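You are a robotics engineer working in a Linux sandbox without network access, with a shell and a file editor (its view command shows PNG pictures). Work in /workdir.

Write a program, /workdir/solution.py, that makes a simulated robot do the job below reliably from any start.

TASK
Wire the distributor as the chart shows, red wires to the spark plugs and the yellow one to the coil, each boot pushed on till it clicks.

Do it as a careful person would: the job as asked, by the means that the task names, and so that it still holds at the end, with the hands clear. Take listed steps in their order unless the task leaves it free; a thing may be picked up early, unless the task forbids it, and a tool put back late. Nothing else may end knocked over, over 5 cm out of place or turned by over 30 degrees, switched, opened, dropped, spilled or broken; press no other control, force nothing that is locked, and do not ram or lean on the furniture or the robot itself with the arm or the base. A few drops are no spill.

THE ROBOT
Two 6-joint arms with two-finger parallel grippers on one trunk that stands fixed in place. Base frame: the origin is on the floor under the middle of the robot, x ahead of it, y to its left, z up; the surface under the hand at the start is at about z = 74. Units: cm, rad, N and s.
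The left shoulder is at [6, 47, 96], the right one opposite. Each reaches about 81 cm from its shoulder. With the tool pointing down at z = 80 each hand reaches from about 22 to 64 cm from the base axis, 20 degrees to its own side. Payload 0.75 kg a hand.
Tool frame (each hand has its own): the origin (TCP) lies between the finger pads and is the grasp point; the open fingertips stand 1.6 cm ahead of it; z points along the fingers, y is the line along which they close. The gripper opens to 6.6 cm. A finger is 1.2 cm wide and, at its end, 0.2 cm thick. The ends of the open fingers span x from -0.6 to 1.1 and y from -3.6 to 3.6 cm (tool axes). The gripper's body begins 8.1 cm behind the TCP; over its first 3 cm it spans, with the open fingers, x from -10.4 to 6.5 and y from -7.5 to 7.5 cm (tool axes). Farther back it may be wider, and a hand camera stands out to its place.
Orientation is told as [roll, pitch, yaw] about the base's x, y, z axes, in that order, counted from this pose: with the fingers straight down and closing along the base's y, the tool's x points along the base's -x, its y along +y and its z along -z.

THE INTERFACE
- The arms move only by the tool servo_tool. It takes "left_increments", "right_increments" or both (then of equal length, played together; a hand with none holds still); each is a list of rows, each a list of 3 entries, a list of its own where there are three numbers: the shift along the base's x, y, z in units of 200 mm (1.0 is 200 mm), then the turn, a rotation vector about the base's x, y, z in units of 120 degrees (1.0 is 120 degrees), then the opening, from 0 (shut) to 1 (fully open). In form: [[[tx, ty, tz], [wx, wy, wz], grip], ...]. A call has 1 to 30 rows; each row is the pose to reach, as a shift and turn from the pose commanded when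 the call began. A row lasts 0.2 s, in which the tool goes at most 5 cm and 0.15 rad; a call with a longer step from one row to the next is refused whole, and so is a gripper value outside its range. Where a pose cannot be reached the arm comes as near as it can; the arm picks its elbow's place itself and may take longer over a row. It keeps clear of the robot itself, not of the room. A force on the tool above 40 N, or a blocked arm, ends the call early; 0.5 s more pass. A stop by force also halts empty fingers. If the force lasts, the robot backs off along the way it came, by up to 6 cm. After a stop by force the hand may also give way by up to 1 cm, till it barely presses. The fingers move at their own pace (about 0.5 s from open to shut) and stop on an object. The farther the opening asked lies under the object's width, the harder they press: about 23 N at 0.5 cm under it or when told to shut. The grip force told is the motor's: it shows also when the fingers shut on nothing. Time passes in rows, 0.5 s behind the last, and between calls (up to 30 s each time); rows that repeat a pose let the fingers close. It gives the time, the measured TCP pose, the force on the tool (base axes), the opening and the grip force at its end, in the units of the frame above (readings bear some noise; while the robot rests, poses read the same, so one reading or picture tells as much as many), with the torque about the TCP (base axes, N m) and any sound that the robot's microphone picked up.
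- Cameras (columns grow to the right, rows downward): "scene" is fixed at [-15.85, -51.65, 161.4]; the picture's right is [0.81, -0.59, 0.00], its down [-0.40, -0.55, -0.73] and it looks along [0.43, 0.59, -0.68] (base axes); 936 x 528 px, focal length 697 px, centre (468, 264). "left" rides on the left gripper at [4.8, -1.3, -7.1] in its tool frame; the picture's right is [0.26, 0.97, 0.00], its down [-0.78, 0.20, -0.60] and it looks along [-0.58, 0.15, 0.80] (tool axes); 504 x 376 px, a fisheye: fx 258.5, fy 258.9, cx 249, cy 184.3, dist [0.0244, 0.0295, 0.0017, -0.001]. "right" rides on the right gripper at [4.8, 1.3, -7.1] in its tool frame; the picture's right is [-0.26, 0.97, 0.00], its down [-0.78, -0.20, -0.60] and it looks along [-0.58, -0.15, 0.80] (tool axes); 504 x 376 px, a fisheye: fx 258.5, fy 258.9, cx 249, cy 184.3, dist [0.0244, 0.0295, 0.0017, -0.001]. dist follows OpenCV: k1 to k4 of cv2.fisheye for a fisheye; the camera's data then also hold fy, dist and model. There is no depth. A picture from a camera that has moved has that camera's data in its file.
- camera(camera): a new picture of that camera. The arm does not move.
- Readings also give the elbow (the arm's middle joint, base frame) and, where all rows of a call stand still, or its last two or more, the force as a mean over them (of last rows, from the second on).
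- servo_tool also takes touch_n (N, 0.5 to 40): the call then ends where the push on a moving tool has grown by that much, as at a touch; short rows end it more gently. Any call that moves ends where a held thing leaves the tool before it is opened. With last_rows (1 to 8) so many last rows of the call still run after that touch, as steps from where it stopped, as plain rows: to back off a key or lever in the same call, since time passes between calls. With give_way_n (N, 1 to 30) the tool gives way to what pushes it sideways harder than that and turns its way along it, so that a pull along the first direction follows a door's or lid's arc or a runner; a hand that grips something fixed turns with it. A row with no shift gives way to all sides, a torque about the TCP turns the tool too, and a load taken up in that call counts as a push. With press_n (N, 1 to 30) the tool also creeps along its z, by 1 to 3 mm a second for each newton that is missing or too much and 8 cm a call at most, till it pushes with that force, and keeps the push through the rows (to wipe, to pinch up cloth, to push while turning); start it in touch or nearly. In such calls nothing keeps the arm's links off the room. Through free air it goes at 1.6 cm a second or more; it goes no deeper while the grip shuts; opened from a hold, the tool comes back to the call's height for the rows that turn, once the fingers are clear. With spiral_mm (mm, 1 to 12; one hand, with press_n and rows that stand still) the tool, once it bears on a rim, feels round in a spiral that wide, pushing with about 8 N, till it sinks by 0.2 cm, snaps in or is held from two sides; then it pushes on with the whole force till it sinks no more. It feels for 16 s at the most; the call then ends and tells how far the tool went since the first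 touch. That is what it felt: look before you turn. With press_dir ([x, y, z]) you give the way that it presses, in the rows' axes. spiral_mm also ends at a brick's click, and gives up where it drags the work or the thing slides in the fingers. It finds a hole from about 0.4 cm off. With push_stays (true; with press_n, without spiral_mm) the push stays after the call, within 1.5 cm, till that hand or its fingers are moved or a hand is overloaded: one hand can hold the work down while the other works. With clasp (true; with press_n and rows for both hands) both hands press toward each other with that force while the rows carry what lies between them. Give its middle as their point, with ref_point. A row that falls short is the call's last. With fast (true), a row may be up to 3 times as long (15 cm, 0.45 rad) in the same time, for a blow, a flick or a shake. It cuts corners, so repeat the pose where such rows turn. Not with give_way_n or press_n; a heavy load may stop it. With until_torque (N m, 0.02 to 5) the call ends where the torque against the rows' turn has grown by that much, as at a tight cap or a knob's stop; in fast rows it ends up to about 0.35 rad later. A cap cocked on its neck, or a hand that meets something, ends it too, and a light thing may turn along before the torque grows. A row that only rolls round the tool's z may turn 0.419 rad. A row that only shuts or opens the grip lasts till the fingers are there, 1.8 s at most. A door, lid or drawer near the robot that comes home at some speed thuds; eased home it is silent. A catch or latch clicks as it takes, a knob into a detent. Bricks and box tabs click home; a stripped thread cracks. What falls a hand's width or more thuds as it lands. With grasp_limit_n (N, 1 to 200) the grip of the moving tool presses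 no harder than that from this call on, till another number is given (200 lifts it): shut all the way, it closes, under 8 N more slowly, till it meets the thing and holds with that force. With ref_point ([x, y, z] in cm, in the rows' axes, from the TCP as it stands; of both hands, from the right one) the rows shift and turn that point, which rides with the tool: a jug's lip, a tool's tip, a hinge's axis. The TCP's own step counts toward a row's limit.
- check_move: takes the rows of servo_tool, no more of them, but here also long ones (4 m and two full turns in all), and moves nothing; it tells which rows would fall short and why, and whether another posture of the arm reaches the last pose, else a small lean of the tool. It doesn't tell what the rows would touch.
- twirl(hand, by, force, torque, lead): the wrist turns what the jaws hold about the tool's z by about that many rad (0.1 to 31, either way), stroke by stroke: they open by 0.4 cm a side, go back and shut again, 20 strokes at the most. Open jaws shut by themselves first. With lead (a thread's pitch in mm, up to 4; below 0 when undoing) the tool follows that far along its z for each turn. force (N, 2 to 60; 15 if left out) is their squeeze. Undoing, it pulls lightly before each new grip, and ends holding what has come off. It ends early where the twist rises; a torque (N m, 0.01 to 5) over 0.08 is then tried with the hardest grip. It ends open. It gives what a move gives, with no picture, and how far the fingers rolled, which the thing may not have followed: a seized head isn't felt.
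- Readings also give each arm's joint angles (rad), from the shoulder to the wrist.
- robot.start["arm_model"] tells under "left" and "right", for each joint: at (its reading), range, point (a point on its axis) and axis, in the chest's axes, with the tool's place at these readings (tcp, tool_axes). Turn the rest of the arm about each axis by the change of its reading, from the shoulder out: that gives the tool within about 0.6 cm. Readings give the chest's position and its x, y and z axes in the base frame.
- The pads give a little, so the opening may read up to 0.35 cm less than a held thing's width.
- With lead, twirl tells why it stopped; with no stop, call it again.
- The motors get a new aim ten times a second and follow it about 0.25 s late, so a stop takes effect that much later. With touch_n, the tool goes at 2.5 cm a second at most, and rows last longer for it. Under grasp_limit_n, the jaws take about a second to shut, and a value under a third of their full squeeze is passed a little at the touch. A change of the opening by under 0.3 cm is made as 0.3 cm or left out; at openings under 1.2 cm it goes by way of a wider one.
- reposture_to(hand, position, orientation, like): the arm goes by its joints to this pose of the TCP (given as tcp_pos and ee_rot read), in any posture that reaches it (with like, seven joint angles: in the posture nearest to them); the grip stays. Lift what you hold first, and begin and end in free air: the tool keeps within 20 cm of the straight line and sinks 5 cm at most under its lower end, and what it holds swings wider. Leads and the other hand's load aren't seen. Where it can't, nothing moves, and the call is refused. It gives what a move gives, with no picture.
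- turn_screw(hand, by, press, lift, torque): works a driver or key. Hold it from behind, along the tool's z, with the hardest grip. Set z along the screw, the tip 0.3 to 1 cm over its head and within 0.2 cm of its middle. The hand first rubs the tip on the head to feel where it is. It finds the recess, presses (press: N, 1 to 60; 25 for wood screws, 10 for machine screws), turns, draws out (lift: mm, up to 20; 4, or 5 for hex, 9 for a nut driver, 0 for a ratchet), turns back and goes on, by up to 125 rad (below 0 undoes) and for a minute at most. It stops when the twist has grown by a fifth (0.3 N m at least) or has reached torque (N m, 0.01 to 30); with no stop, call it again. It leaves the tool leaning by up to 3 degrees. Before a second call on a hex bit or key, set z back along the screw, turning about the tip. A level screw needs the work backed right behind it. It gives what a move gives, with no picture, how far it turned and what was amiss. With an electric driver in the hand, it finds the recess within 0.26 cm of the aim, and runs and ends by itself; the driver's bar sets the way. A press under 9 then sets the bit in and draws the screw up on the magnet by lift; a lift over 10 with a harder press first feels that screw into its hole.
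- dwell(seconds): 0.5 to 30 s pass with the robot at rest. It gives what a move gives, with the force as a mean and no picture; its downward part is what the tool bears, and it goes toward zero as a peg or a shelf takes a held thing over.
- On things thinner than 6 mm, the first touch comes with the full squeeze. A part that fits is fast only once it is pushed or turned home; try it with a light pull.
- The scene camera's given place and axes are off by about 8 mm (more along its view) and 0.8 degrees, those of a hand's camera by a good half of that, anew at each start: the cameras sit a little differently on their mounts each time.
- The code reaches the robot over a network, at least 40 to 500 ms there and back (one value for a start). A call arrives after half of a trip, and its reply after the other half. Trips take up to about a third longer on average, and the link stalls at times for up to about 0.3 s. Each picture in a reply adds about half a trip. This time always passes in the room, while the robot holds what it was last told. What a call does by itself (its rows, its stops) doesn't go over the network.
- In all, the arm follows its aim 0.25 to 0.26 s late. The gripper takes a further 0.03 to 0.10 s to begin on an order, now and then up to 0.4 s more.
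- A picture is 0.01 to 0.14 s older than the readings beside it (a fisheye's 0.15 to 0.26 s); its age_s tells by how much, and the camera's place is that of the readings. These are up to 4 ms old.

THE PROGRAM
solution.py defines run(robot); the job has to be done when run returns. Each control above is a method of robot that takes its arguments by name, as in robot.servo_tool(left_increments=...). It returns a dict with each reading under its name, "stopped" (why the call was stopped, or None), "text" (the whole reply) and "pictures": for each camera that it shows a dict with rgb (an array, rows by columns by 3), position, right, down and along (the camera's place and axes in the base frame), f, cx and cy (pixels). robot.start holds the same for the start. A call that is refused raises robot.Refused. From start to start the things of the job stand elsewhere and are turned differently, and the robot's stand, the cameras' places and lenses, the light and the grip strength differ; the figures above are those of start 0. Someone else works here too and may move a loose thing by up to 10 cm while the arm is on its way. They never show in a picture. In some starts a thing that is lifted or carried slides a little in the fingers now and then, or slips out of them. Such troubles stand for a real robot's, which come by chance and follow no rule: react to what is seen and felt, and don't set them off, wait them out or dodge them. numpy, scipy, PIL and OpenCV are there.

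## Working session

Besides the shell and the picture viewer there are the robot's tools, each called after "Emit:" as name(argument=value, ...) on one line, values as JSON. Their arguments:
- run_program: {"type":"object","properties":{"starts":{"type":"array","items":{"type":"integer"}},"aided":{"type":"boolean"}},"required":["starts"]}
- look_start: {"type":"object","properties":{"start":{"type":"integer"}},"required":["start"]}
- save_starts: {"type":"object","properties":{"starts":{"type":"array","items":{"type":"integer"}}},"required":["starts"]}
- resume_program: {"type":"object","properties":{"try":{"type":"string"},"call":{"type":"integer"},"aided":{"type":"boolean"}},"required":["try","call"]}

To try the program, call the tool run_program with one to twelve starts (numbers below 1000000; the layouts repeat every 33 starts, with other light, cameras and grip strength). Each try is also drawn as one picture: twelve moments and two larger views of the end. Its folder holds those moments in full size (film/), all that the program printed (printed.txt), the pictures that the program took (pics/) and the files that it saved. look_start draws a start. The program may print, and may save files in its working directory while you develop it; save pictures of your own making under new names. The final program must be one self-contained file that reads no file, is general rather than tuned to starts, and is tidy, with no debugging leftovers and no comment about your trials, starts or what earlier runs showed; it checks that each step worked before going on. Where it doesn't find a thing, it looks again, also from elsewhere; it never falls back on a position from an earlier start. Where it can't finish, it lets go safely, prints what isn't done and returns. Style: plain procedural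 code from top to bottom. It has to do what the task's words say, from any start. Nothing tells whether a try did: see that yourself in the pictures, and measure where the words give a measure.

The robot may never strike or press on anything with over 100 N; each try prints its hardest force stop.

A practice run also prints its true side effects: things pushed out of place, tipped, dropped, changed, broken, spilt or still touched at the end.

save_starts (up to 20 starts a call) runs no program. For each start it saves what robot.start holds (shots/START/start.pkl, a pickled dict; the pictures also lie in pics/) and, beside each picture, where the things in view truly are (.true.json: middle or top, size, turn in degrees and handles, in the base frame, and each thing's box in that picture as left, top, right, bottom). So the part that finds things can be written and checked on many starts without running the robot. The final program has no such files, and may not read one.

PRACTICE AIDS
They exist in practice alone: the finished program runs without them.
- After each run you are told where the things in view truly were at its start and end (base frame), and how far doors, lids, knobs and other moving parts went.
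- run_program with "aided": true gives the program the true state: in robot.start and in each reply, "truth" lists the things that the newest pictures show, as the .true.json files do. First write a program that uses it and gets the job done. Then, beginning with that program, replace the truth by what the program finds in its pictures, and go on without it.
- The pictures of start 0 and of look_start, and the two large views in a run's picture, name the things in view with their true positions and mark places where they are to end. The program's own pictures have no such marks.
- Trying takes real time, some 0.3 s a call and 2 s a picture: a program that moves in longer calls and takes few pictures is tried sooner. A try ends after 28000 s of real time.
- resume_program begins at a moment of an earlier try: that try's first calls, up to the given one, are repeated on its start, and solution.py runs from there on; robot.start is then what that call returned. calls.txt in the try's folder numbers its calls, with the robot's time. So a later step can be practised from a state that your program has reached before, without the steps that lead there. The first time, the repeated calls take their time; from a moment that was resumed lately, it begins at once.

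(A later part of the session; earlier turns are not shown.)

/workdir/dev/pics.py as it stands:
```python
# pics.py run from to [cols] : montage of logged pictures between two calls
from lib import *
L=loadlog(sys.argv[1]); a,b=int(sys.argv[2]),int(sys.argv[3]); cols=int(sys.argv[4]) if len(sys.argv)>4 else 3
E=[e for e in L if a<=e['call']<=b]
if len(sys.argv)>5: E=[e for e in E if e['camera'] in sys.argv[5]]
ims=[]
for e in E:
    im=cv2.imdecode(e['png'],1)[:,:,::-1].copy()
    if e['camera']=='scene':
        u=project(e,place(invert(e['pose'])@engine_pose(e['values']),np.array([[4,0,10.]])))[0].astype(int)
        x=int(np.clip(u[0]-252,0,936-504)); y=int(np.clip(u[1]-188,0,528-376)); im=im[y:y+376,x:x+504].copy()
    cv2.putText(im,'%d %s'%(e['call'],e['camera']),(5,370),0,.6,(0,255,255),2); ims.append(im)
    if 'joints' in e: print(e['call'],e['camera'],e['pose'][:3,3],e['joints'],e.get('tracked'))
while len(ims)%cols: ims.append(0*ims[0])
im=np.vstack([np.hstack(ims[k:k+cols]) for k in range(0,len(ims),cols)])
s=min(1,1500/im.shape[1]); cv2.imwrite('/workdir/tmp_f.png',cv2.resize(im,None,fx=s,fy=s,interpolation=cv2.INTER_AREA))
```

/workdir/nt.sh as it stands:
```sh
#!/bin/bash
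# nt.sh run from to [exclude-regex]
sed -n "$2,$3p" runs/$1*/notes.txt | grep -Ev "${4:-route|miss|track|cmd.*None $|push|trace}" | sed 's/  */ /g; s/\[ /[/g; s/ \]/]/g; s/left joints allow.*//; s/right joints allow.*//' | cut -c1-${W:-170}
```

```bash
cd /workdir && ./nt.sh 017_start0 282 460 'route|miss|track|cmd.*None $|push|trace|plan'
```

```text
=== step plug 3 call 123
 option [39.25 31.91 94.47 0.29 0.38 0.88] doubt 15.8 fit 0.70 bow [-5.47 -14. -9.63] TRUE [34.3, 17.6, 87.0] y-115 t6
 option [54.07 40.34 75.73 -0.96 0.13 0.24] doubt 18.2 fit 0.99 bow [-13.25 4.39 -0.] TRUE [54.9, 39.4, 74.9] y-91 t90
 option [20.34 49.59 74.85 1. 0.09 -0.03] doubt 57.5 fit 0.99 bow [8.55 9.74 -0.] TRUE [21.3, 49.6, 74.9] y-85 t90
 option [24.64 38.87 74.96 1. 0.08 0.02] doubt 11.6 fit 0.97 bow [13. 5.26 -0.] TRUE [25.4, 38.8, 74.9] y-87 t90
 option [24.92 38.79 74.7 0.99 0.1 0.07] doubt 12.2 fit 0.98 bow [13.06 5.28 -0.] TRUE [25.4, 38.8, 74.9] y-87 t90
 off [0.24 0.98 -1.12 -2.16 2.36 28.31]
 again [24.94 38.92 75.22 0.99 0.07 0.02] surprise 0.4 fit 0.96 lying 0.8 TRUE [25.4, 38.8, 74.9] y-87 t90
=== step plug 3 call 130
 option [39.07 31.26 94.04 0.05 0.98 -0.21] doubt 15.5 fit 0.70 bow [-5.28 -13.36 -9.2] TRUE [34.3, 17.6, 87.0] y-115 t6
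 option [54.1 40.28 75.64 -0.95 0.14 0.26] doubt 18.2 fit 0.98 bow [-13.23 4.42 -0.] TRUE [54.9, 39.4, 74.9] y-91 t90
 option [20.59 49.63 75.11 0.99 0.1 -0.03] doubt 55.9 fit 0.96 bow [8.54 9.78 -0.] TRUE [21.3, 49.6, 74.9] y-85 t90
 option [24.67 38.85 74.98 1. 0.07 0.01] doubt 26.5 fit 0.97 bow [13.01 5.23 -0.] TRUE [25.4, 38.8, 74.9] y-87 t90
 option [24.89 38.8 74.74 0.99 0.1 0.05] doubt 27.1 fit 0.96 bow [13.07 5.27 -0.] TRUE [25.4, 38.8, 74.9] y-87 t90
 off [1.11 -0.93 -1.62 -20.8 10.19 15.56]
 moved? [(array([37.05, 39.55, 90.22, -0.12, 0.04, -0.41]), 1063), (array([36.81, 38.87, 89.96, -0.25, 0.05, -0.4]), 1042)] TRUE [34.3, 17.6, 87.0] y-115 t6
=== step plug 3 call 136
 option [38.85 30.64 93.81 0.05 0.97 -0.25] doubt 29.7 fit 0.72 bow [-5.06 -12.75 -8.97] TRUE [34.3, 17.6, 87.0] y-115 t6
 option [53.81 41.07 77.13 -0.9 0.2 0.38] doubt 19.6 fit 0.99 bow [-20.01 -23.19 7.71] TRUE [54.9, 39.4, 74.9] y-91 t90
 option [20.7 49.66 75.27 1. 0.1 0.01] doubt 56.2 fit 0.97 bow [8.75 9.59 -0.] TRUE [21.3, 49.6, 74.9] y-85 t90
 option [24.18 38.49 74.39 1. 0.07 0.] doubt 27.3 fit 0.97 bow [13.02 5.22 -0.] TRUE [25.4, 38.8, 74.9] y-87 t90
 option [24.7 39.06 75.3 0.99 0.01 -0.13] doubt 25.7 fit 0.99 bow [12.94 5.2 -0.] TRUE [25.4, 38.8, 74.9] y-87 t90
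 option [56.5 26.17 78.44 -0.61 -0.3 0.73] doubt 2.4 fit 0.97 bow [-22.7 -8.3 6.4] TRUE [57.1, 25.7, 81.2] y-28 t32
 option [54.08 39.89 74.7 -0.92 0.17 -0.37] doubt 11.8 fit 1.00 bow [-11.17 4.18 -0.] TRUE [54.9, 39.4, 74.9] y-91 t90
 option [50.02 52.47 75.07 -0.92 0.17 -0.34] doubt 87.0 fit 0.98 bow [-12.4 3.27 -0.] TRUE [51.0, 52.2, 74.9] y-85 t90
 off [-0.89 0.07 -0.5 -4.15 -17.43 25.92]
 again [54.2 40.03 75.03 -0.97 0.07 0.06] surprise 7.0 fit 0.96 lying 0.6 TRUE [54.9, 39.4, 74.9] y-91 t90
=== step plug 3 call 147
 option [39.96 34.24 95.49 0.16 0.98 -0.07] doubt 21.5 fit 0.56 bow [-6.15 -16.36 -10.65] TRUE [34.3, 17.6, 87.0] y-115 t6
 option [53.83 40.92 76.88 -0.92 0.18 0.34] doubt 34.3 fit 0.98 bow [-13.22 4.26 -0.] TRUE [54.9, 39.4, 74.9] y-91 t90
 option [20.24 49.5 74.69 1. 0.09 -0.04] doubt 58.0 fit 0.97 bow [8.55 9.81 -0.] TRUE [21.3, 49.6, 74.9] y-85 t90
 option [24.75 38.87 75.06 1. 0.09 0.03] doubt 26.5 fit 0.99 bow [12.99 5.25 -0.] TRUE [25.4, 38.8, 74.9] y-87 t90
 option [24.07 39.74 76.85 0.95 -0.1 -0.3] doubt 22.7 fit 0.89 bow [12.74 5.17 -0.] TRUE [25.4, 38.8, 74.9] y-87 t90
 option [56.55 26.18 79.21 -0.55 -0.27 0.79] doubt 1.2 fit 0.97 bow [-22.74 -8.31 5.63] TRUE [57.1, 25.7, 81.2] y-28 t32
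 option [54.08 39.91 74.69 -0.9 0.17 -0.4] doubt 26.9 fit 0.97 bow [-11.12 4.19 -0.] TRUE [54.9, 39.4, 74.9] y-91 t90
 option [50.08 52.3 75.31 -0.92 0.19 -0.34] doubt 85.3 fit 0.99 bow [-12.4 3.3 -0.] TRUE [51.0, 52.2, 74.9] y-85 t90
 off [0.61 2.17 1.77 -14.07 -11.44 5.16]
 moved? [] TRUE [34.3, 17.6, 87.0] y-115 t6
=== step plug 3 call 158
 option [39.26 31.67 94.26 0.1 0.98 -0.18] doubt 47.9 fit 0.65 bow [-5.46 -13.8 -9.42] TRUE [34.3, 17.6, 87.0] y-115 t6
 option [54.13 40.21 75.6 -0.96 0.14 0.26] doubt 33.3 fit 0.99 bow [-13.24 4.38 -0.] TRUE [54.9, 39.4, 74.9] y-91 t90
 option [20.3 49.5 74.72 1. 0.09 -0.04] doubt 57.8 fit 0.99 bow [8.55 9.8 -0.] TRUE [21.3, 49.6, 74.9] y-85 t90
 option [24.75 38.85 75.03 1. 0.08 0.02] doubt 26.5 fit 0.95 bow [13. 5.21 -0.] TRUE [25.4, 38.8, 74.9] y-87 t90
 option [24.91 38.78 74.69 0.99 0.1 0.06] doubt 27.2 fit 0.96 bow [13.07 5.19 -0.] TRUE [25.4, 38.8, 74.9] y-87 t90
 option [56.54 26.19 78.63 -0.58 -0.29 0.76] doubt 2.1 fit 0.98 bow [-22.73 -8.32 6.2] TRUE [57.1, 25.7, 81.2] y-28 t32
 option [54.29 38.78 77.5 -0.68 -0.25 0.69] doubt 19.3 fit 0.95 bow [-20.48 -20.92 7.34] TRUE [54.9, 39.4, 74.9] y-91 t90
 option [50.02 52.43 75.13 -0.92 0.18 -0.34] doubt 86.8 fit 0.99 bow [-12.39 3.26 -0.] TRUE [51.0, 52.2, 74.9] y-85 t90
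 off [-0.63 0. -1.17 -3.95 -14.99 25.96]
 again [54.16 39.99 75.08 -0.94 0.01 0.01] surprise 16.5 fit 0.97 lying 0.3 TRUE [54.9, 39.4, 74.9] y-91 t90
=== step plug 3 call 168
```

```bash
cd /workdir/dev && python pics.py 017_start0 121 140 4
```

```text
126 left [ 47.33  56.69 106.1 ] [ 0.19  0.27  1.41 -0.27  1.62  2.14] True
128 left [ 11.79  52.69 106.49] [ 0.7  -0.94  2.45 -0.32  1.65  1.73] True
130 left [30.29 37.98 88.41] [-0.2   0.52  2.02 -0.17  1.31 -0.14] False
132 left [ 47.67  56.58 106.28] [ 0.19  0.28  1.39 -0.27  1.63  2.13] True
134 left [ 12.14  52.73 106.49] [ 0.69 -0.93  2.45 -0.33  1.63  1.72] True
136 left [27.47 39.7  96.16] [ 0.29  0.3   2.72 -1.88  1.54  1.18] True
139 left [ 47.62  56.6  106.36] [ 0.19  0.28  1.4  -0.27  1.63  2.14] True
```

View /workdir/tmp_f.png

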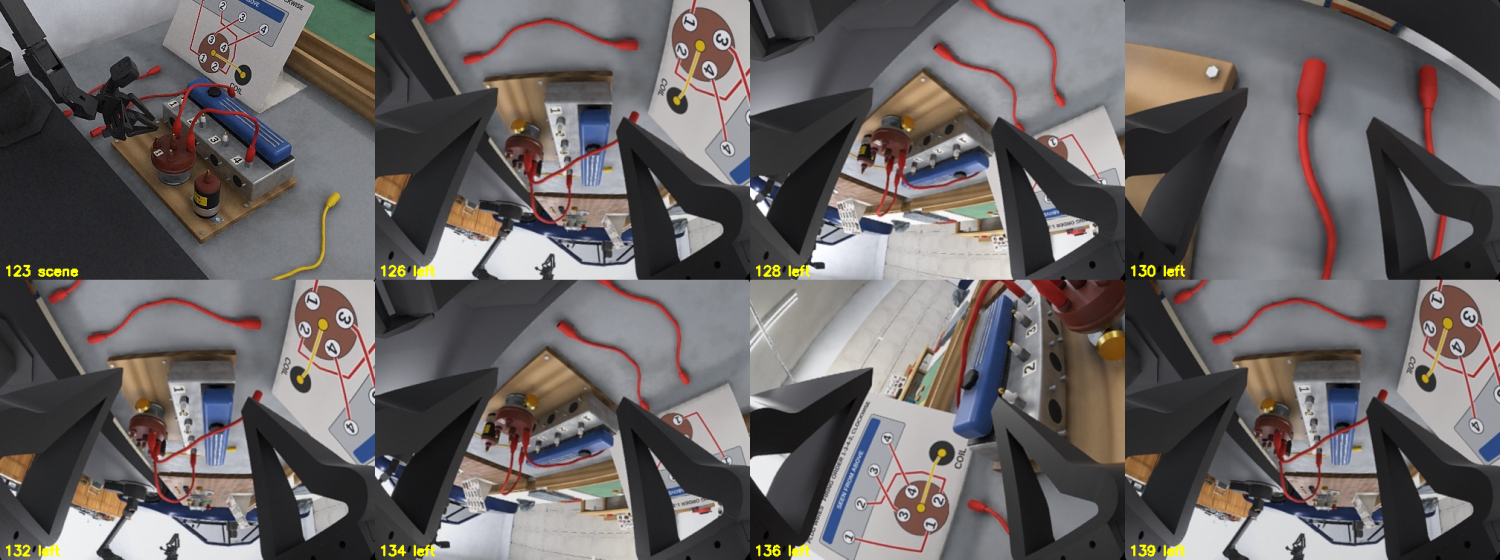

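```bash
cd /workdir && for s in 0 2 12 32; do echo "--- $s"; grep -E "^  seat|=== result|^  plan.*xx" runs/017_start$s/notes.txt | sed 's/  */ /g' | cut -c1-110 | grep -v result; done; ./nt.sh 017_start0 195 280 'route|miss|track|cmd.*None $|push|trace'
```

```text
--- 0
 seat tower 4 spin 290 cost 4.4 [ 1.35 0.84 1.05 -1.08 0.94 1.55]
 seat plug 4 spin 100 cost 0.7 [ 0.8 0.65 1.4 0.91 0.59 -1.29]
 seat tower 3 spin 70 cost 4.4 [-1.12 0.05 2.4 1.72 0.58 -2.23]
 seat centre tower spin 110 cost 10.7 [ 1.38 0.94 0.76 -0.87 1.09 1.32]
 seat coil spin 240 cost 0.4 [-1.32 0.48 1.52 0.79 1.06 -1.65]
 seat coil spin 240 cost 0.2 [-1.3 0.47 1.51 0.72 1.06 -1.6 ]
 seat coil spin 240 cost 0.2 [-1.3 0.47 1.52 0.73 1.05 -1.61]
 seat coil spin 240 cost 0.2 [-1.31 0.48 1.52 0.74 1.06 -1.62]
 seat tower 2 spin 80 cost 1.7 [-1.41 0.2 2.18 1.33 0.91 -2.15]
 seat plug 2 spin 210 cost 3.6 [-0.38 0.56 1.45 -0.65 1.39 2.11]
 seat tower 1 spin 80 cost 1.2 [-1.37 0.06 2.38 1.4 0.85 -2.24]
 seat tower 1 spin 330 cost 21.1 [-0.38 0.46 2.13 -1.33 1.45 2.64]
 seat tower 1 spin 80 cost 3.0 [-1.38 0.08 2.38 1.43 0.87 -2.26]
 seat plug 1 spin 210 cost 3.4 [-0.13 0.29 2.04 -1.08 1. 2.19]
 seat plug 1 spin 210 cost 10.1 [-0.02 0.51 2.12 -1.55 1.32 2.77]
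 seat plug 1 spin 220 cost 3.4 [-0.05 0.38 2.24 -1.63 1.12 2.65]
 seat plug 1 spin 210 cost 2.8 [-0.06 0.35 2.1 -1.29 1.09 2.38]
--- 2
 seat tower 4 spin 290 cost 5.1 [ 1.22 0.71 1.29 -1.12 0.79 1.67]
 seat plug 4 spin 110 cost 0.6 [ 0.68 0.67 1.27 0.64 0.78 -1.02]
 seat tower 3 spin 110 cost 1.5 [-0.58 0.9 0.87 -0.58 1.93 2.15]
 seat plug 3 spin 350 cost 1.1 [-0.6 0.7 1.2 -0.63 1.06 1.47]
 seat centre tower spin 280 cost 1.7 [ 1.31 0.86 0.96 -0.98 1.1 1.59]
 seat coil spin 90 cost 0.3 [ 0.77 0.39 1.76 1.16 0.65 -1.61]
 seat tower 2 spin 90 cost 1.5 [-1.29 0.41 1.75 1.1 0.99 -1.86]
 seat tower 1 spin 80 cost 3.1 [-1.29 0.27 2.16 1.65 0.88 -2.31]
 seat plug 1 spin 230 cost 0.9 [-0.28 0.41 1.86 -1.09 0.87 1.95]
--- 12
 seat tower 4 spin 290 cost 3.4 [ 1.15 0.57 1.44 -0.86 0.77 1.34]
 seat plug 4 spin 120 cost 0.4 [ 0.58 0.53 1.65 1.26 0.55 -1.62]
 seat tower 3 spin 70 cost 3.6 [-1.07 0.32 1.84 0.98 0.57 -1.42]
 seat tower 3 spin 70 cost 3.6 [-1. 0.36 1.67 0.45 0.71 -0.9 ]
 seat centre tower spin 280 cost 1.3 [ 1.25 0.68 1.19 -0.8 1.05 1.41]
 seat coil spin 280 cost 5.0 [-1.33 0.88 0.87 0.91 1.26 -1.54]
 seat coil spin 280 cost 4.4 [-1.38 0.92 0.96 1.24 1.26 -1.78]
 seat tower 2 spin 80 cost 0.8 [-1.32 0.46 1.71 1.18 0.88 -1.87]
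 seat plug 2 spin 210 cost 4.0 [-0.52 0.92 0.79 -0.65 1.57 1.81]
 seat tower 1 spin 80 cost 0.8 [-1.29 0.33 1.94 1.3 0.83 -2. ]
 seat plug 1 spin 230 cost 3.7 [-0.35 0.43 1.84 -1.29 0.8 2.01]
--- 32
 seat tower 4 spin 290 cost 4.1 [ 1.13 0.45 1.77 -1.38 0.67 1.88]
 seat plug 4 spin 110 cost 0.6 [ 0.47 0.5 1.69 1.18 0.72 -1.79]
 seat tower 3 spin 80 cost 5.9 [-1.21 0.83 0.95 0.79 1.51 -1.9 ]
 seat tower 3 spin 70 cost 3.8 [-1.17 0.44 1.74 1.37 0.65 -1.87]
 seat centre tower spin 280 cost 2.2 [ 1.28 0.56 1.61 -1.36 0.99 1.98]
 seat coil spin 130 cost 0.9 [ 0.61 0.17 2.12 1.34 0.58 -1.88]
 seat tower 2 spin 90 cost 1.1 [-1.37 0.7 1.3 1.1 1.16 -1.88]
 seat plug 2 spin 150 cost 4.4 [-0.62 0.75 1.12 -0.66 1.08 1.36]
 seat plug 2 spin 140 cost 2.1 [-0.68 0.87 0.79 -0.37 1.35 1.27]
 seat tower 1 spin 80 cost 0.9 [-1.37 0.51 1.76 1.48 1. -2.19]
 seat tower 1 spin 80 cost 2.7 [-1.39 0.64 1.79 1.8 1.22 -2.5 ]
 seat tower 1 spin 80 cost 0.0 [-1.38 0.57 1.79 1.66 1.09 -2.37]
 seat tower 1 spin 10 cost 16.0 [-0.8 0.53 2.12 -2.37 1.06 2.71]
 seat plug 1 spin 50 cost 21.6 [ 1. 0.99 0.71 -0.35 0.72 0.51]
=== step tower 3 call 90
 option [23.93 43.89 75.63 0.98 0.1 0.14] doubt 2.9 fit 0.99 bow [12.69 5.69 -0.] TRUE [24.4, 43.7, 74.9] y-85 t90
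 plan left [23.93 43.89 75.63 0.98 0.1 0.14] cost 6.0 slant 47 depth 1.0 skew 0 aside 0.0 roll 90 gap 0.10
 option [49.49 52.44 76.3 -0.98 -0.12 0.15] doubt 3.7 fit 0.98 bow [-10.17 6.99 -0.] TRUE [51.0, 52.2, 74.9] y-85 t90
 plan left [49.49 52.44 76.3 -0.98 -0.12 0.15] cost 6.2 slant 47 depth 1.0 skew -14 aside 0.0 roll 270 gap 0.11
 option [25.15 39.23 76.2 0.97 0.11 0.21] doubt 2.4 fit 0.99 bow [12.88 5.29 -0.] TRUE [25.4, 38.8, 74.9] y-87 t90
 plan left [25.15 39.23 76.2 0.97 0.11 0.21] cost 6.8 slant 55 depth 1.0 skew 0 aside 0.0 roll 90 gap 0.11
 option [53.15 46.77 75.35 -0.99 -0.09 0.12] doubt 3.1 fit 0.97 bow [-13.57 3.19 -0.] TRUE [54.1, 46.2, 74.9] y-85 t90
 plan left [53.15 46.77 75.35 -0.99 -0.09 0.12] cost 6.5 slant 47 depth 1.0 skew 14 aside 0.0 roll 270 gap 0.11
 option [53.72 41.14 76.02 -0.99 -0.05 0.11] doubt 2.6 fit 0.97 bow [-13.52 3.52 -0.] TRUE [55.1, 40.3, 74.9] y-87 t90
 plan left [53.72 41.14 76.02 -0.99 -0.05 0.11] cost 8.5 slant 47 depth 1.0 skew -27 aside 0.0 roll 270 gap 0.11
 plan left [23.93 43.89 75.63 0.98 0.1 0.14] cost 6.0 slant 47 depth 1.0 skew 0 aside 0.0 roll 90 gap 0.10
 off [0.7 0.48 -1.53 -1.57 -12.49 22.37]
 again [23.92 43.85 75.38 0.99 0.09 0.09] surprise 0.3 fit 0.96 lying 1.9 TRUE [24.4, 43.7, 74.9] y-85 t90
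 plan left [23.92 43.85 75.38 0.99 0.09 0.09] cost 6.8 slant 55 depth 1.0 skew 0 aside 0.0 roll 90 gap 0.10
 off [0.01 -0.14 -0. 0.08 -0.06 5.68]
 again [23.86 43.82 75.3 0.99 0.09 0.07] surprise 0.2 fit 0.89 lying 2.0 TRUE [24.4, 43.7, 74.9] y-85 t90
 off [0. -0.01 0.01 0.08 0.1 -0.09]
 held mouth [1.35 -0.02 1.69] axis [-0.81 0.01 -0.58] fit 0.95 w 1.71 world [23.9 43.66 75.28 0.99 0.11 0.02] TRUE [24.5, 43.5, 75.0] y-85 t89
 seat tower 3 spin 70 cost 4.4 [-1.12 0.05 2.4 1.72 0.58 -2.23]
 held mouth [1.32 0.01 1.74] axis [-0.81 0.01 -0.58] fit 0.95 w 1.71 world [34. 17.94 91.33 0. -0. 1.] TRUE [34.4, 17.6, 91.2] y-110 t1
 over [0.14 0.09 4.43] lean [0. 0.]
 held mouth [1.34 -0.01 1.72] axis [-0.82 0.01 -0.57] fit 0.96 w 1.71 world [33.83 17.93 89.47 0.02 0. 1.] TRUE [34.2, 17.6, 89.4] y-109 t1
 over [-0.07 0.04 2.48] lean [0.02 0.]
 held mouth [1.39 -0.02 1.64] axis [-0.83 0.01 -0.55] fit 0.94 w 1.71 world [33.89 17.93 88.09 0.02 -0.01 1.] TRUE [34.3, 17.6, 88.0] y-110 t1
 over [-0.01 0.08 1.15] lean [0.02 -0.01]
 TEXT 118 
 cmd left 1 t 235.4 F [7.3, -7.1, 23.1] w 1.71 None snap
 held mouth [1.29 -0. 1.6] axis [-0.82 -0. -0.57] fit 0.84 w 1.67 world [33.79 17.86 86.98 -0.02 -0.02 1.] TRUE [34.3, 17.5, 87.0] y-115 t7
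=== result tower 3 True 
```

```bash
cd /workdir/dev && python pics.py 017_start0 98 123 4 >/dev/null
```

```text
(no output)
```

View /workdir/tmp_f.png

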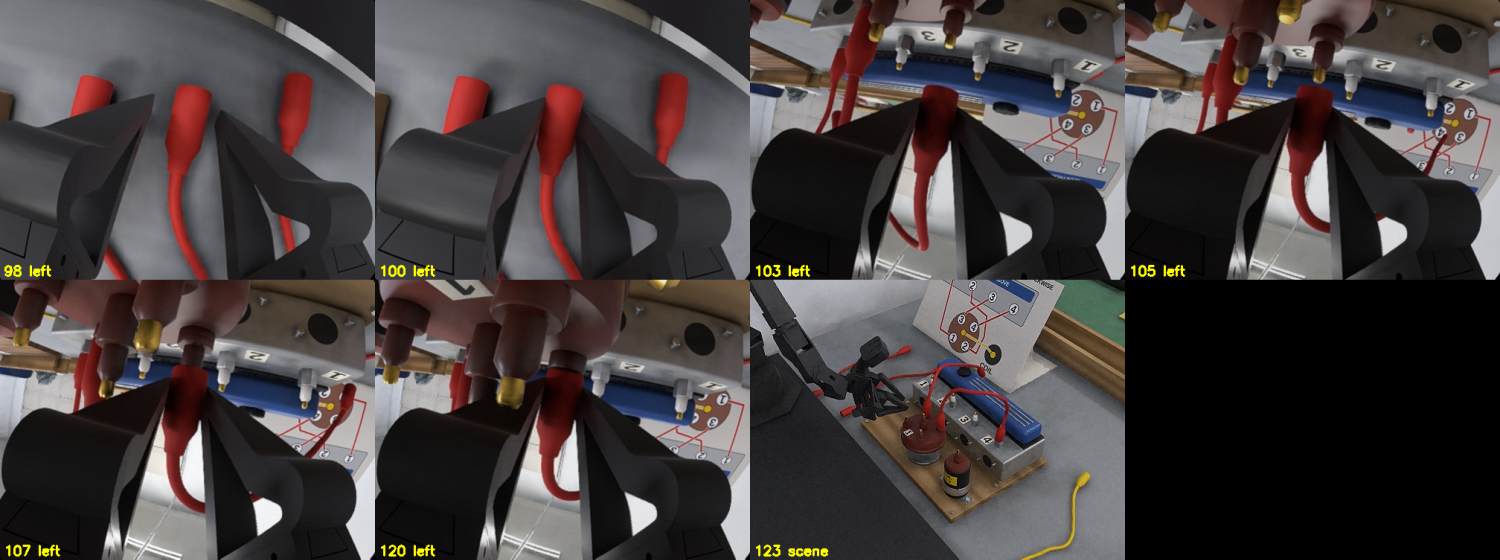

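```bash
cd /workdir && ./nt.sh 017_start2 502 700 'miss|track|cmd.*None $|push|trace' | cut -c1-150 | grep -v "doubt [1-9][0-9][0-9]" | head -70
```

```text
=== step tower 2 call 214
 route [0 0 1] cost 61 cable lack 0.0
 route [0 0 0] cost 28 cable lack 0.0
 option [27.79 41.96 74.58 0.99 0.05 -0.1] doubt 3.2 fit 0.97 bow [6.96 8.77 -0.] TRUE [28.0, 42.4, 74.9] y-87 t90
 plan left [27.79 41.96 74.58 0.99 0.05 -0.1] cost 3.9 slant 55 depth 1.0 skew 0 aside 0.0 roll 90 gap 0.15
 option [57.09 43.34 75.92 -0.99 -0.06 0.12] doubt 3.4 fit 0.99 bow [-13.14 4.52 -0.] TRUE [57.8, 43.8, 74.9] y-87 t90
 plan left [57.09 43.34 75.92 -0.99 -0.06 0.12] cost 13.5 slant 47 depth 1.0 skew 14 aside 0.0 roll 270 gap 0.11
 option [56.57 28.97 70.83 -0.91 0.01 0.42] doubt 3.4 fit 0.76 bow [-13.24 2.98 -0.] TRUE [55.4, 30.9, 74.9] y-83 t90
 plan left [56.57 28.97 70.83 -0.91 0.01 0.42] cost 59.0 slant 63 depth 1.0 skew -27 aside 0.0 roll 260 gap -0.20
 plan left [27.79 41.96 74.58 0.99 0.05 -0.1] cost 3.9 slant 55 depth 1.0 skew 0 aside 0.0 roll 90 gap 0.15
 off [0.56 0.4 -1.52 2.54 -13.84 22.56]
 route [0 0 0] cost 33 cable lack 0.0
 again [28. 42.03 75.18 1. 0.05 -0.02] surprise 0.6 fit 0.95 lying 0.5 TRUE [28.0, 42.4, 74.9] y-87 t90
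 plan left [28. 42.03 75.18 1. 0.05 -0.02] cost 3.6 slant 47 depth 1.0 skew 0 aside 0.0 roll 90 gap 0.13
 off [0.01 0.13 -0.01 -0.06 0.06 5.86]
 again [28.02 42.04 75.26 1. 0.04 0.02] surprise 0.3 fit 0.93 lying 1.3 TRUE [28.0, 42.4, 74.9] y-87 t90
 off [0.01 -0.01 0. 0.13 0. -0.24]
 again [28.01 42.05 75.27 0.99 0.04 0.04] surprise 0.1 fit 0.93 lying 1.6 TRUE [28.0, 42.4, 74.9] y-87 t90
 off [0.01 -0.01 0. 0.14 -0.06 -0.1]
 held mouth [1.3 -0.02 1.78] axis [-0.74 0.02 -0.68] fit 0.92 w 1.66 world [28.02 42.16 75.26 1. 0.07 -0.01] TRUE [28.0, 42.5, 75.0] y-87 t91
 seat tower 2 spin 90 cost 1.5 [-1.29 0.41 1.75 1.1 0.99 -1.86]
 route [18 4 1] cost 213 cable lack 2.5
 held mouth [1.32 -0.01 1.75] axis [-0.75 0.02 -0.67] fit 0.63 w 1.66 world [33.96 6.89 91.32 0.02 -0.01 1.] TRUE [34.0, 7.2, 91.2] y-84 t1
 over [-0.06 -0.17 4.38] lean [0.01 -0.01]
 held mouth [1.33 -0.03 1.75] axis [-0.75 0.02 -0.66] fit 0.71 w 1.66 world [33.99 6.95 89.36 0.01 0.01 1.] TRUE [34.0, 7.3, 89.3] y-85 t0
 over [-0. -0.1 2.41] lean [0.01 0.01]
 held mouth [1.32 -0.03 1.75] axis [-0.74 0.02 -0.67] fit 0.77 w 1.66 world [33.99 7.02 88.21 -0.01 0. 1.] TRUE [34.0, 7.4, 88.1] y-84 t1
 over [0.02 -0.05 1.27] lean [-0.01 0.]
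 TEXT 238 
 cmd left 1 t 473.6 F [-3.9, 1.2, 15.0] w 1.66 None snap
 held mouth [1.29 0.01 1.79] axis [-0.69 -0.01 -0.73] fit 0.81 w 1.66 world [33.79 7.03 86.98 -0.08 -0.03 1.] TRUE [33.9, 7.4, 86.9] y-84 t2
=== result tower 2 True 
=== step plug 2 call 243
 route [11 0 1] cost 108 cable lack 1.6
 option [25.55 26.46 74.32 0.98 0.18 0.08] doubt 13.2 fit 0.99 bow [12.7 5.91 -0.] TRUE [25.8, 27.3, 74.9] y-82 t90
 plan left [25.55 26.46 74.32 0.98 0.18 0.08] cost 6.1 slant 55 depth 1.0 skew 0 aside 0.0 roll 90 gap 0.13
 option [55.55 30.25 74.61 -0.94 -0.26 -0.22] doubt 31.4 fit 0.94 bow [-13.94 2.86 -0.] TRUE [55.4, 30.9, 74.9] y-83 t90
 route [0 0 1] cost 60 cable lack 0.0
 option [26.75 26.77 73.95 0.99 0.1 -0.13] doubt 13.6 fit 0.91 bow [12.52 5.9 -0.] TRUE [25.8, 27.3, 74.9] y-82 t90
 plan left [26.75 26.77 73.95 0.99 0.1 -0.13] cost 6.1 slant 55 depth 1.0 skew 0 aside 0.0 roll 90 gap 0.12
 plan left [25.55 26.46 74.32 0.98 0.18 0.08] cost 6.1 slant 55 depth 1.0 skew 0 aside 0.0 roll 90 gap 0.13
 off [0.11 0.9 -0.82 -5.49 9.07 29.42]
 route [0 4 1] cost 52 cable lack 0.2
 again [25.79 27.03 75.2 0.97 0.13 0.04] surprise 0.6 fit 0.95 lying 0.8 TRUE [25.8, 27.3, 74.9] y-82 t90
=== step plug 2 call 250
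 route [0 0 1] cost 44 cable lack 0.0
 option [25.58 26.62 74.59 0.96 0.23 0.17] doubt 28.2 fit 0.99 bow [12.6 5.87 -0.] TRUE [25.8, 27.3, 74.9] y-82 t90
 plan left [25.58 26.62 74.59 0.96 0.23 0.17] cost 10.9 slant 55 depth 1.0 skew -27 aside 0.0 roll 90 gap 0.12
 option [54.86 30.89 75.75 -0.99 -0.05 0.16] doubt 26.9 fit 0.99 bow [-13.6 2.81 -0.] TRUE [55.4, 30.9, 74.9] y-83 t90
 plan left [54.86 30.89 75.75 -0.99 -0.05 0.16] cost 47.4 slant 47 depth 1.0 skew -27 aside 0.0 roll 260 gap -0.32
 route [0 0 1] cost 59 cable lack 0.0
 option [26.7 26.79 74.04 0.99 0.11 -0.09] doubt 28.5 fit 0.94 bow [12.62 5.87 -0.] TRUE [25.8, 27.3, 74.9] y-82 t90
 plan left [26.7 26.79 74.04 0.99 0.11 -0.09] cost 11.0 slant 55 depth 1.0 skew -27 aside 0.0 roll 90 gap 0.13
 route [0 0 1] cost 80 cable lack 0.0
 option [49.31 7.7 91.1 -0.11 0.99 -0.08] doubt 6.3 fit 0.78 bow [-15.43 -0.64 -6.28] TRUE [47.7, 6.0, 85.5] y-163 t1
 plan left [49.31 7.7 91.1 -0.11 0.99 -0.08] cost 5.2 slant 47 depth 1.0 skew 0 aside 0.0 roll 90 gap 0.78
 plan right [49.31 7.7 91.1 -0.11 0.99 -0.08] cost 174.9 slant 63 depth 1.0 skew 0 aside 0.0 roll 60 gap 1.58
 option [25.18 26.79 74.41 0.99 0.12 -0.03] doubt 27.7 fit 0.97 bow [8.12 9.42 -0.] TRUE [25.8, 27.3, 74.9] y-82 t90
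 option [35.98 -7.13 78.22 0.87 0.49 0.07] doubt 11.3 fit 0.68 bow [-2.1 14.19 6.61] TRUE [36.1, -2.6, 87.9] y109 t4
 plan left [35.98 -7.13 78.22 0.87 0.49 0.07] cost 265.9 slant 55 depth 1.0 skew 0 aside 0.0 roll 140 gap -2.95
 plan right [35.98 -7.13 78.22 0.87 0.49 0.07] cost 330.6 slant 63 depth 1.0 skew 0 aside 0.0 roll 70 gap -2.96
 plan left [49.31 7.7 91.1 -0.11 0.99 -0.08] cost 5.2 slant 47 depth 1.0 skew 0 aside 0.0 roll 90 gap 0.78
 off [-0.86 0.71 2.87 -18.97 -2.12 14.83]
 route [0 0 1] cost 47 cable lack 0.0
 moved? [(array([45.7 , 16.56, 99.77, 0.31, 0.28, 0.94]), 1700), (array([45.92, 16.92, 99.96, 0.21, 0.04, 1.02]), 1738)] TRUE [47.7, 6.0, 85.5] y-163 
=== step plug 2 call 259
 route [0 0 0] cost 59 cable lack 0.0
 option [25.59 26.42 74.29 0.99 0.08 -0.07] doubt 27.7 fit 0.97 bow [12.76 5.93 -0.] TRUE [25.8, 27.3, 74.9] y-82 t90
 plan left [25.59 26.42 74.29 0.99 0.08 -0.07] cost 11.0 slant 55 depth 1.0 skew -27 aside 0.0 roll 90 gap 0.14
 option [55.14 30.7 75.42 -0.98 -0.04 0.19] doubt 28.3 fit 0.99 bow [-13.56 2.79 -0.] TRUE [55.4, 30.9, 74.9] y-83 t90
```

```bash
cd /workdir/dev && python pics.py 017_start2 214 260 4 >/dev/null
```

```text
(no output)
```

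View /workdir/tmp_f.png

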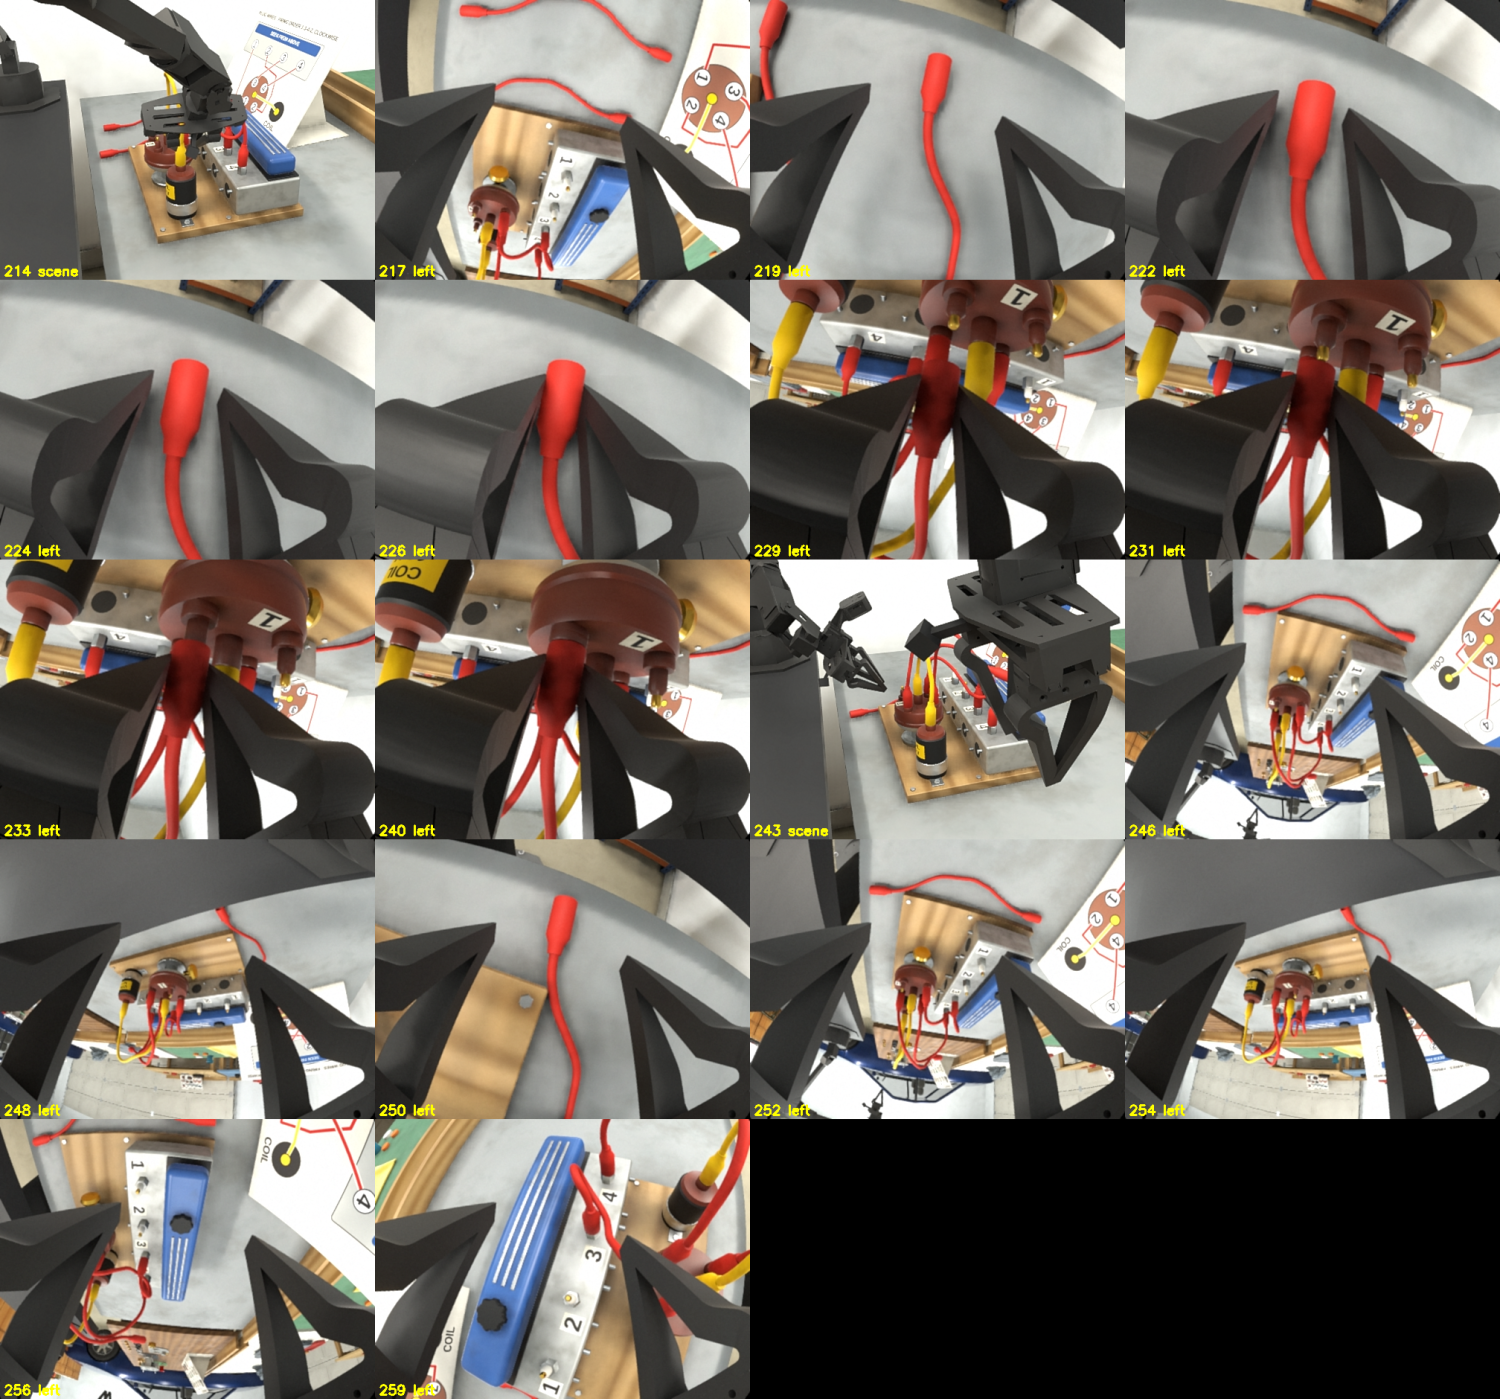

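```bash
cd /workdir && ./nt.sh 017_start32 202 380 'miss|track|cmd.*None $|push|trace|option|plan' | cut -c1-150 | awk 'NR<34 || NR>58'; grep -n TEXT runs/017_start32/notes.txt | grep -v snap | cut -c1-250
```

```text
=== step tower 3 call 95
 route [0 0 0] cost 60 cable lack 0.0
 route [0 0 0] cost 35 cable lack 0.0
 off [0.63 0.34 -1.7 -10.25 -15.69 21.51]
 route [0 0 0] cost 37 cable lack 0.0
 again [26.39 19.75 75.56 0.94 0.24 0.2] surprise 0.8 fit 0.96 lying 5.5 TRUE [26.3, 19.7, 75.1] y-81 t83
 off [-0.02 0.13 -0.05 -0.26 0.07 5.56]
 again [26.38 19.7 75.49 0.95 0.23 0.2] surprise 0.2 fit 0.82 lying 7.4 TRUE [26.3, 19.7, 75.1] y-81 t83
 off [0.18 -0.01 0.16 0.05 0.12 -0.1]
 again [26.4 19.73 75.45 0.95 0.24 0.18] surprise 0.2 fit 0.88 lying 7.1 TRUE [26.3, 19.7, 75.1] y-81 t83
 off [-0.13 -0.01 -0.1 -0.15 -0.34 -0.18]
 again [26.39 19.74 75.49 0.95 0.24 0.19] surprise 0.1 fit 0.86 lying 8.1 TRUE [26.3, 19.7, 75.1] y-81 t83
 off [0.14 -0. 0.12 0.07 0.21 0.06]
 again [26.37 19.75 75.47 0.95 0.25 0.19] surprise 0.1 fit 0.84 lying 7.9 TRUE [26.3, 19.7, 75.1] y-81 t83
 off [-0.11 -0. -0.09 -0. -0.19 -0.07]
 held mouth [1.09 0.04 2.02] axis [-0.67 -0.02 -0.74] fit 0.99 w 1.60 world [26.36 19.84 75.37 0.96 0.25 0.12] TRUE [26.3, 19.7, 75.1] y-81 t84
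 seat tower 3 spin 80 cost 5.9 [-1.21 0.83 0.95 0.79 1.51 -1.9]
 route [11 4 1] cost 69 cable lack 0.6
 held mouth [1.12 0.02 1.98] axis [-0.69 -0.01 -0.72] fit 0.90 w 1.60 world [39.36 2.63 91.1 0.01 0.01 1.] TRUE [39.2, 2.6, 91.0] y-83 t1
 over [0.1 -0.09 4.17] lean [0.02 0.01]
 held mouth [1.1 0.04 2.] axis [-0.68 -0.01 -0.73] fit 0.88 w 1.60 world [39.42 2.67 89.55 -0. -0.01 1.] TRUE [39.3, 2.6, 89.4] y-83 t0
 over [0.19 0.03 2.63] lean [-0. -0.01]
 held mouth [1.11 0.03 2.] axis [-0.68 -0.01 -0.73] fit 0.62 w 1.60 world [39.2 2.66 88.05 -0.01 -0. 1.] TRUE [39.1, 2.6, 87.9] y-83 t1
 over [-0.02 0.02 1.13] lean [-0. -0.01]
 held mouth [1.1 0.03 2.02] axis [-0.69 -0.01 -0.73] fit 0.94 w 1.60 world [39.27 2.76 89.99 -0.01 0.01 1.] TRUE [39.1, 2.7, 89.9] y-82 t1
 over [0.07 0.09 3.02] lean [-0.02 0.01]
 held mouth [1.09 0.05 2.02] axis [-0.68 -0.02 -0.74] fit 0.89 w 1.60 world [39.25 2.59 89.72 -0.01 -0.01 1.] TRUE [39.1, 2.5, 89.6] y-83 t0
 over [0.03 -0.07 2.8] lean [-0.01 -0.01]
 held mouth [1.12 0.03 2.] axis [-0.69 -0.01 -0.73] fit 0.61 w 1.60 world [39.29 2.7 87.92 0.01 0.02 1.] TRUE [39.1, 2.6, 87.8] y-83 t1
 over [0.02 0.04 1.] lean [-0. -0.]
 held mouth [1.08 0.05 2.06] axis [-0.68 -0.01 -0.74] fit 0.96 w 1.60 world [39.22 2.8 89.97 0. 0.01 1.] TRUE [39.0, 2.7, 89.9] y-83 t1
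 over [-0.02 0.11 3.02] lean [0. 0.01]
 held mouth [1.1 0.05 2.04] axis [-0.69 -0.01 -0.72] fit 0.96 w 1.60 world [39.23 2.67 89.64 0.01 0.01 1.] TRUE [39.0, 2.6, 89.6] y-83 t1
371:   TEXT 166 left joints allow a turn about the tool's z of: [3.316, -2.793] | heard: thud
430:   TEXT 187 left joints allow a turn about the tool's z of: [3.491, -2.443] | stops so far: 1, the hardest at 42 N | stopped in row 4 (left hand): the force on the tool passed its limit at 42 N (the readings are from after the stop); the commande
1378:   TEXT 525 left hand out of reach, approached as far as the arm can: row 1 (row 1: the arm would meet the robot's body; short by 0.5 cm and 0.017 rad) | left joints allow a turn about the tool's z of: [1.745, -0.349] | stops so far: 1, the hard
```

```bash
cd /workdir/dev && python pics.py 017_start32 100 169 6 >/dev/null
```

```text
(no output)
```

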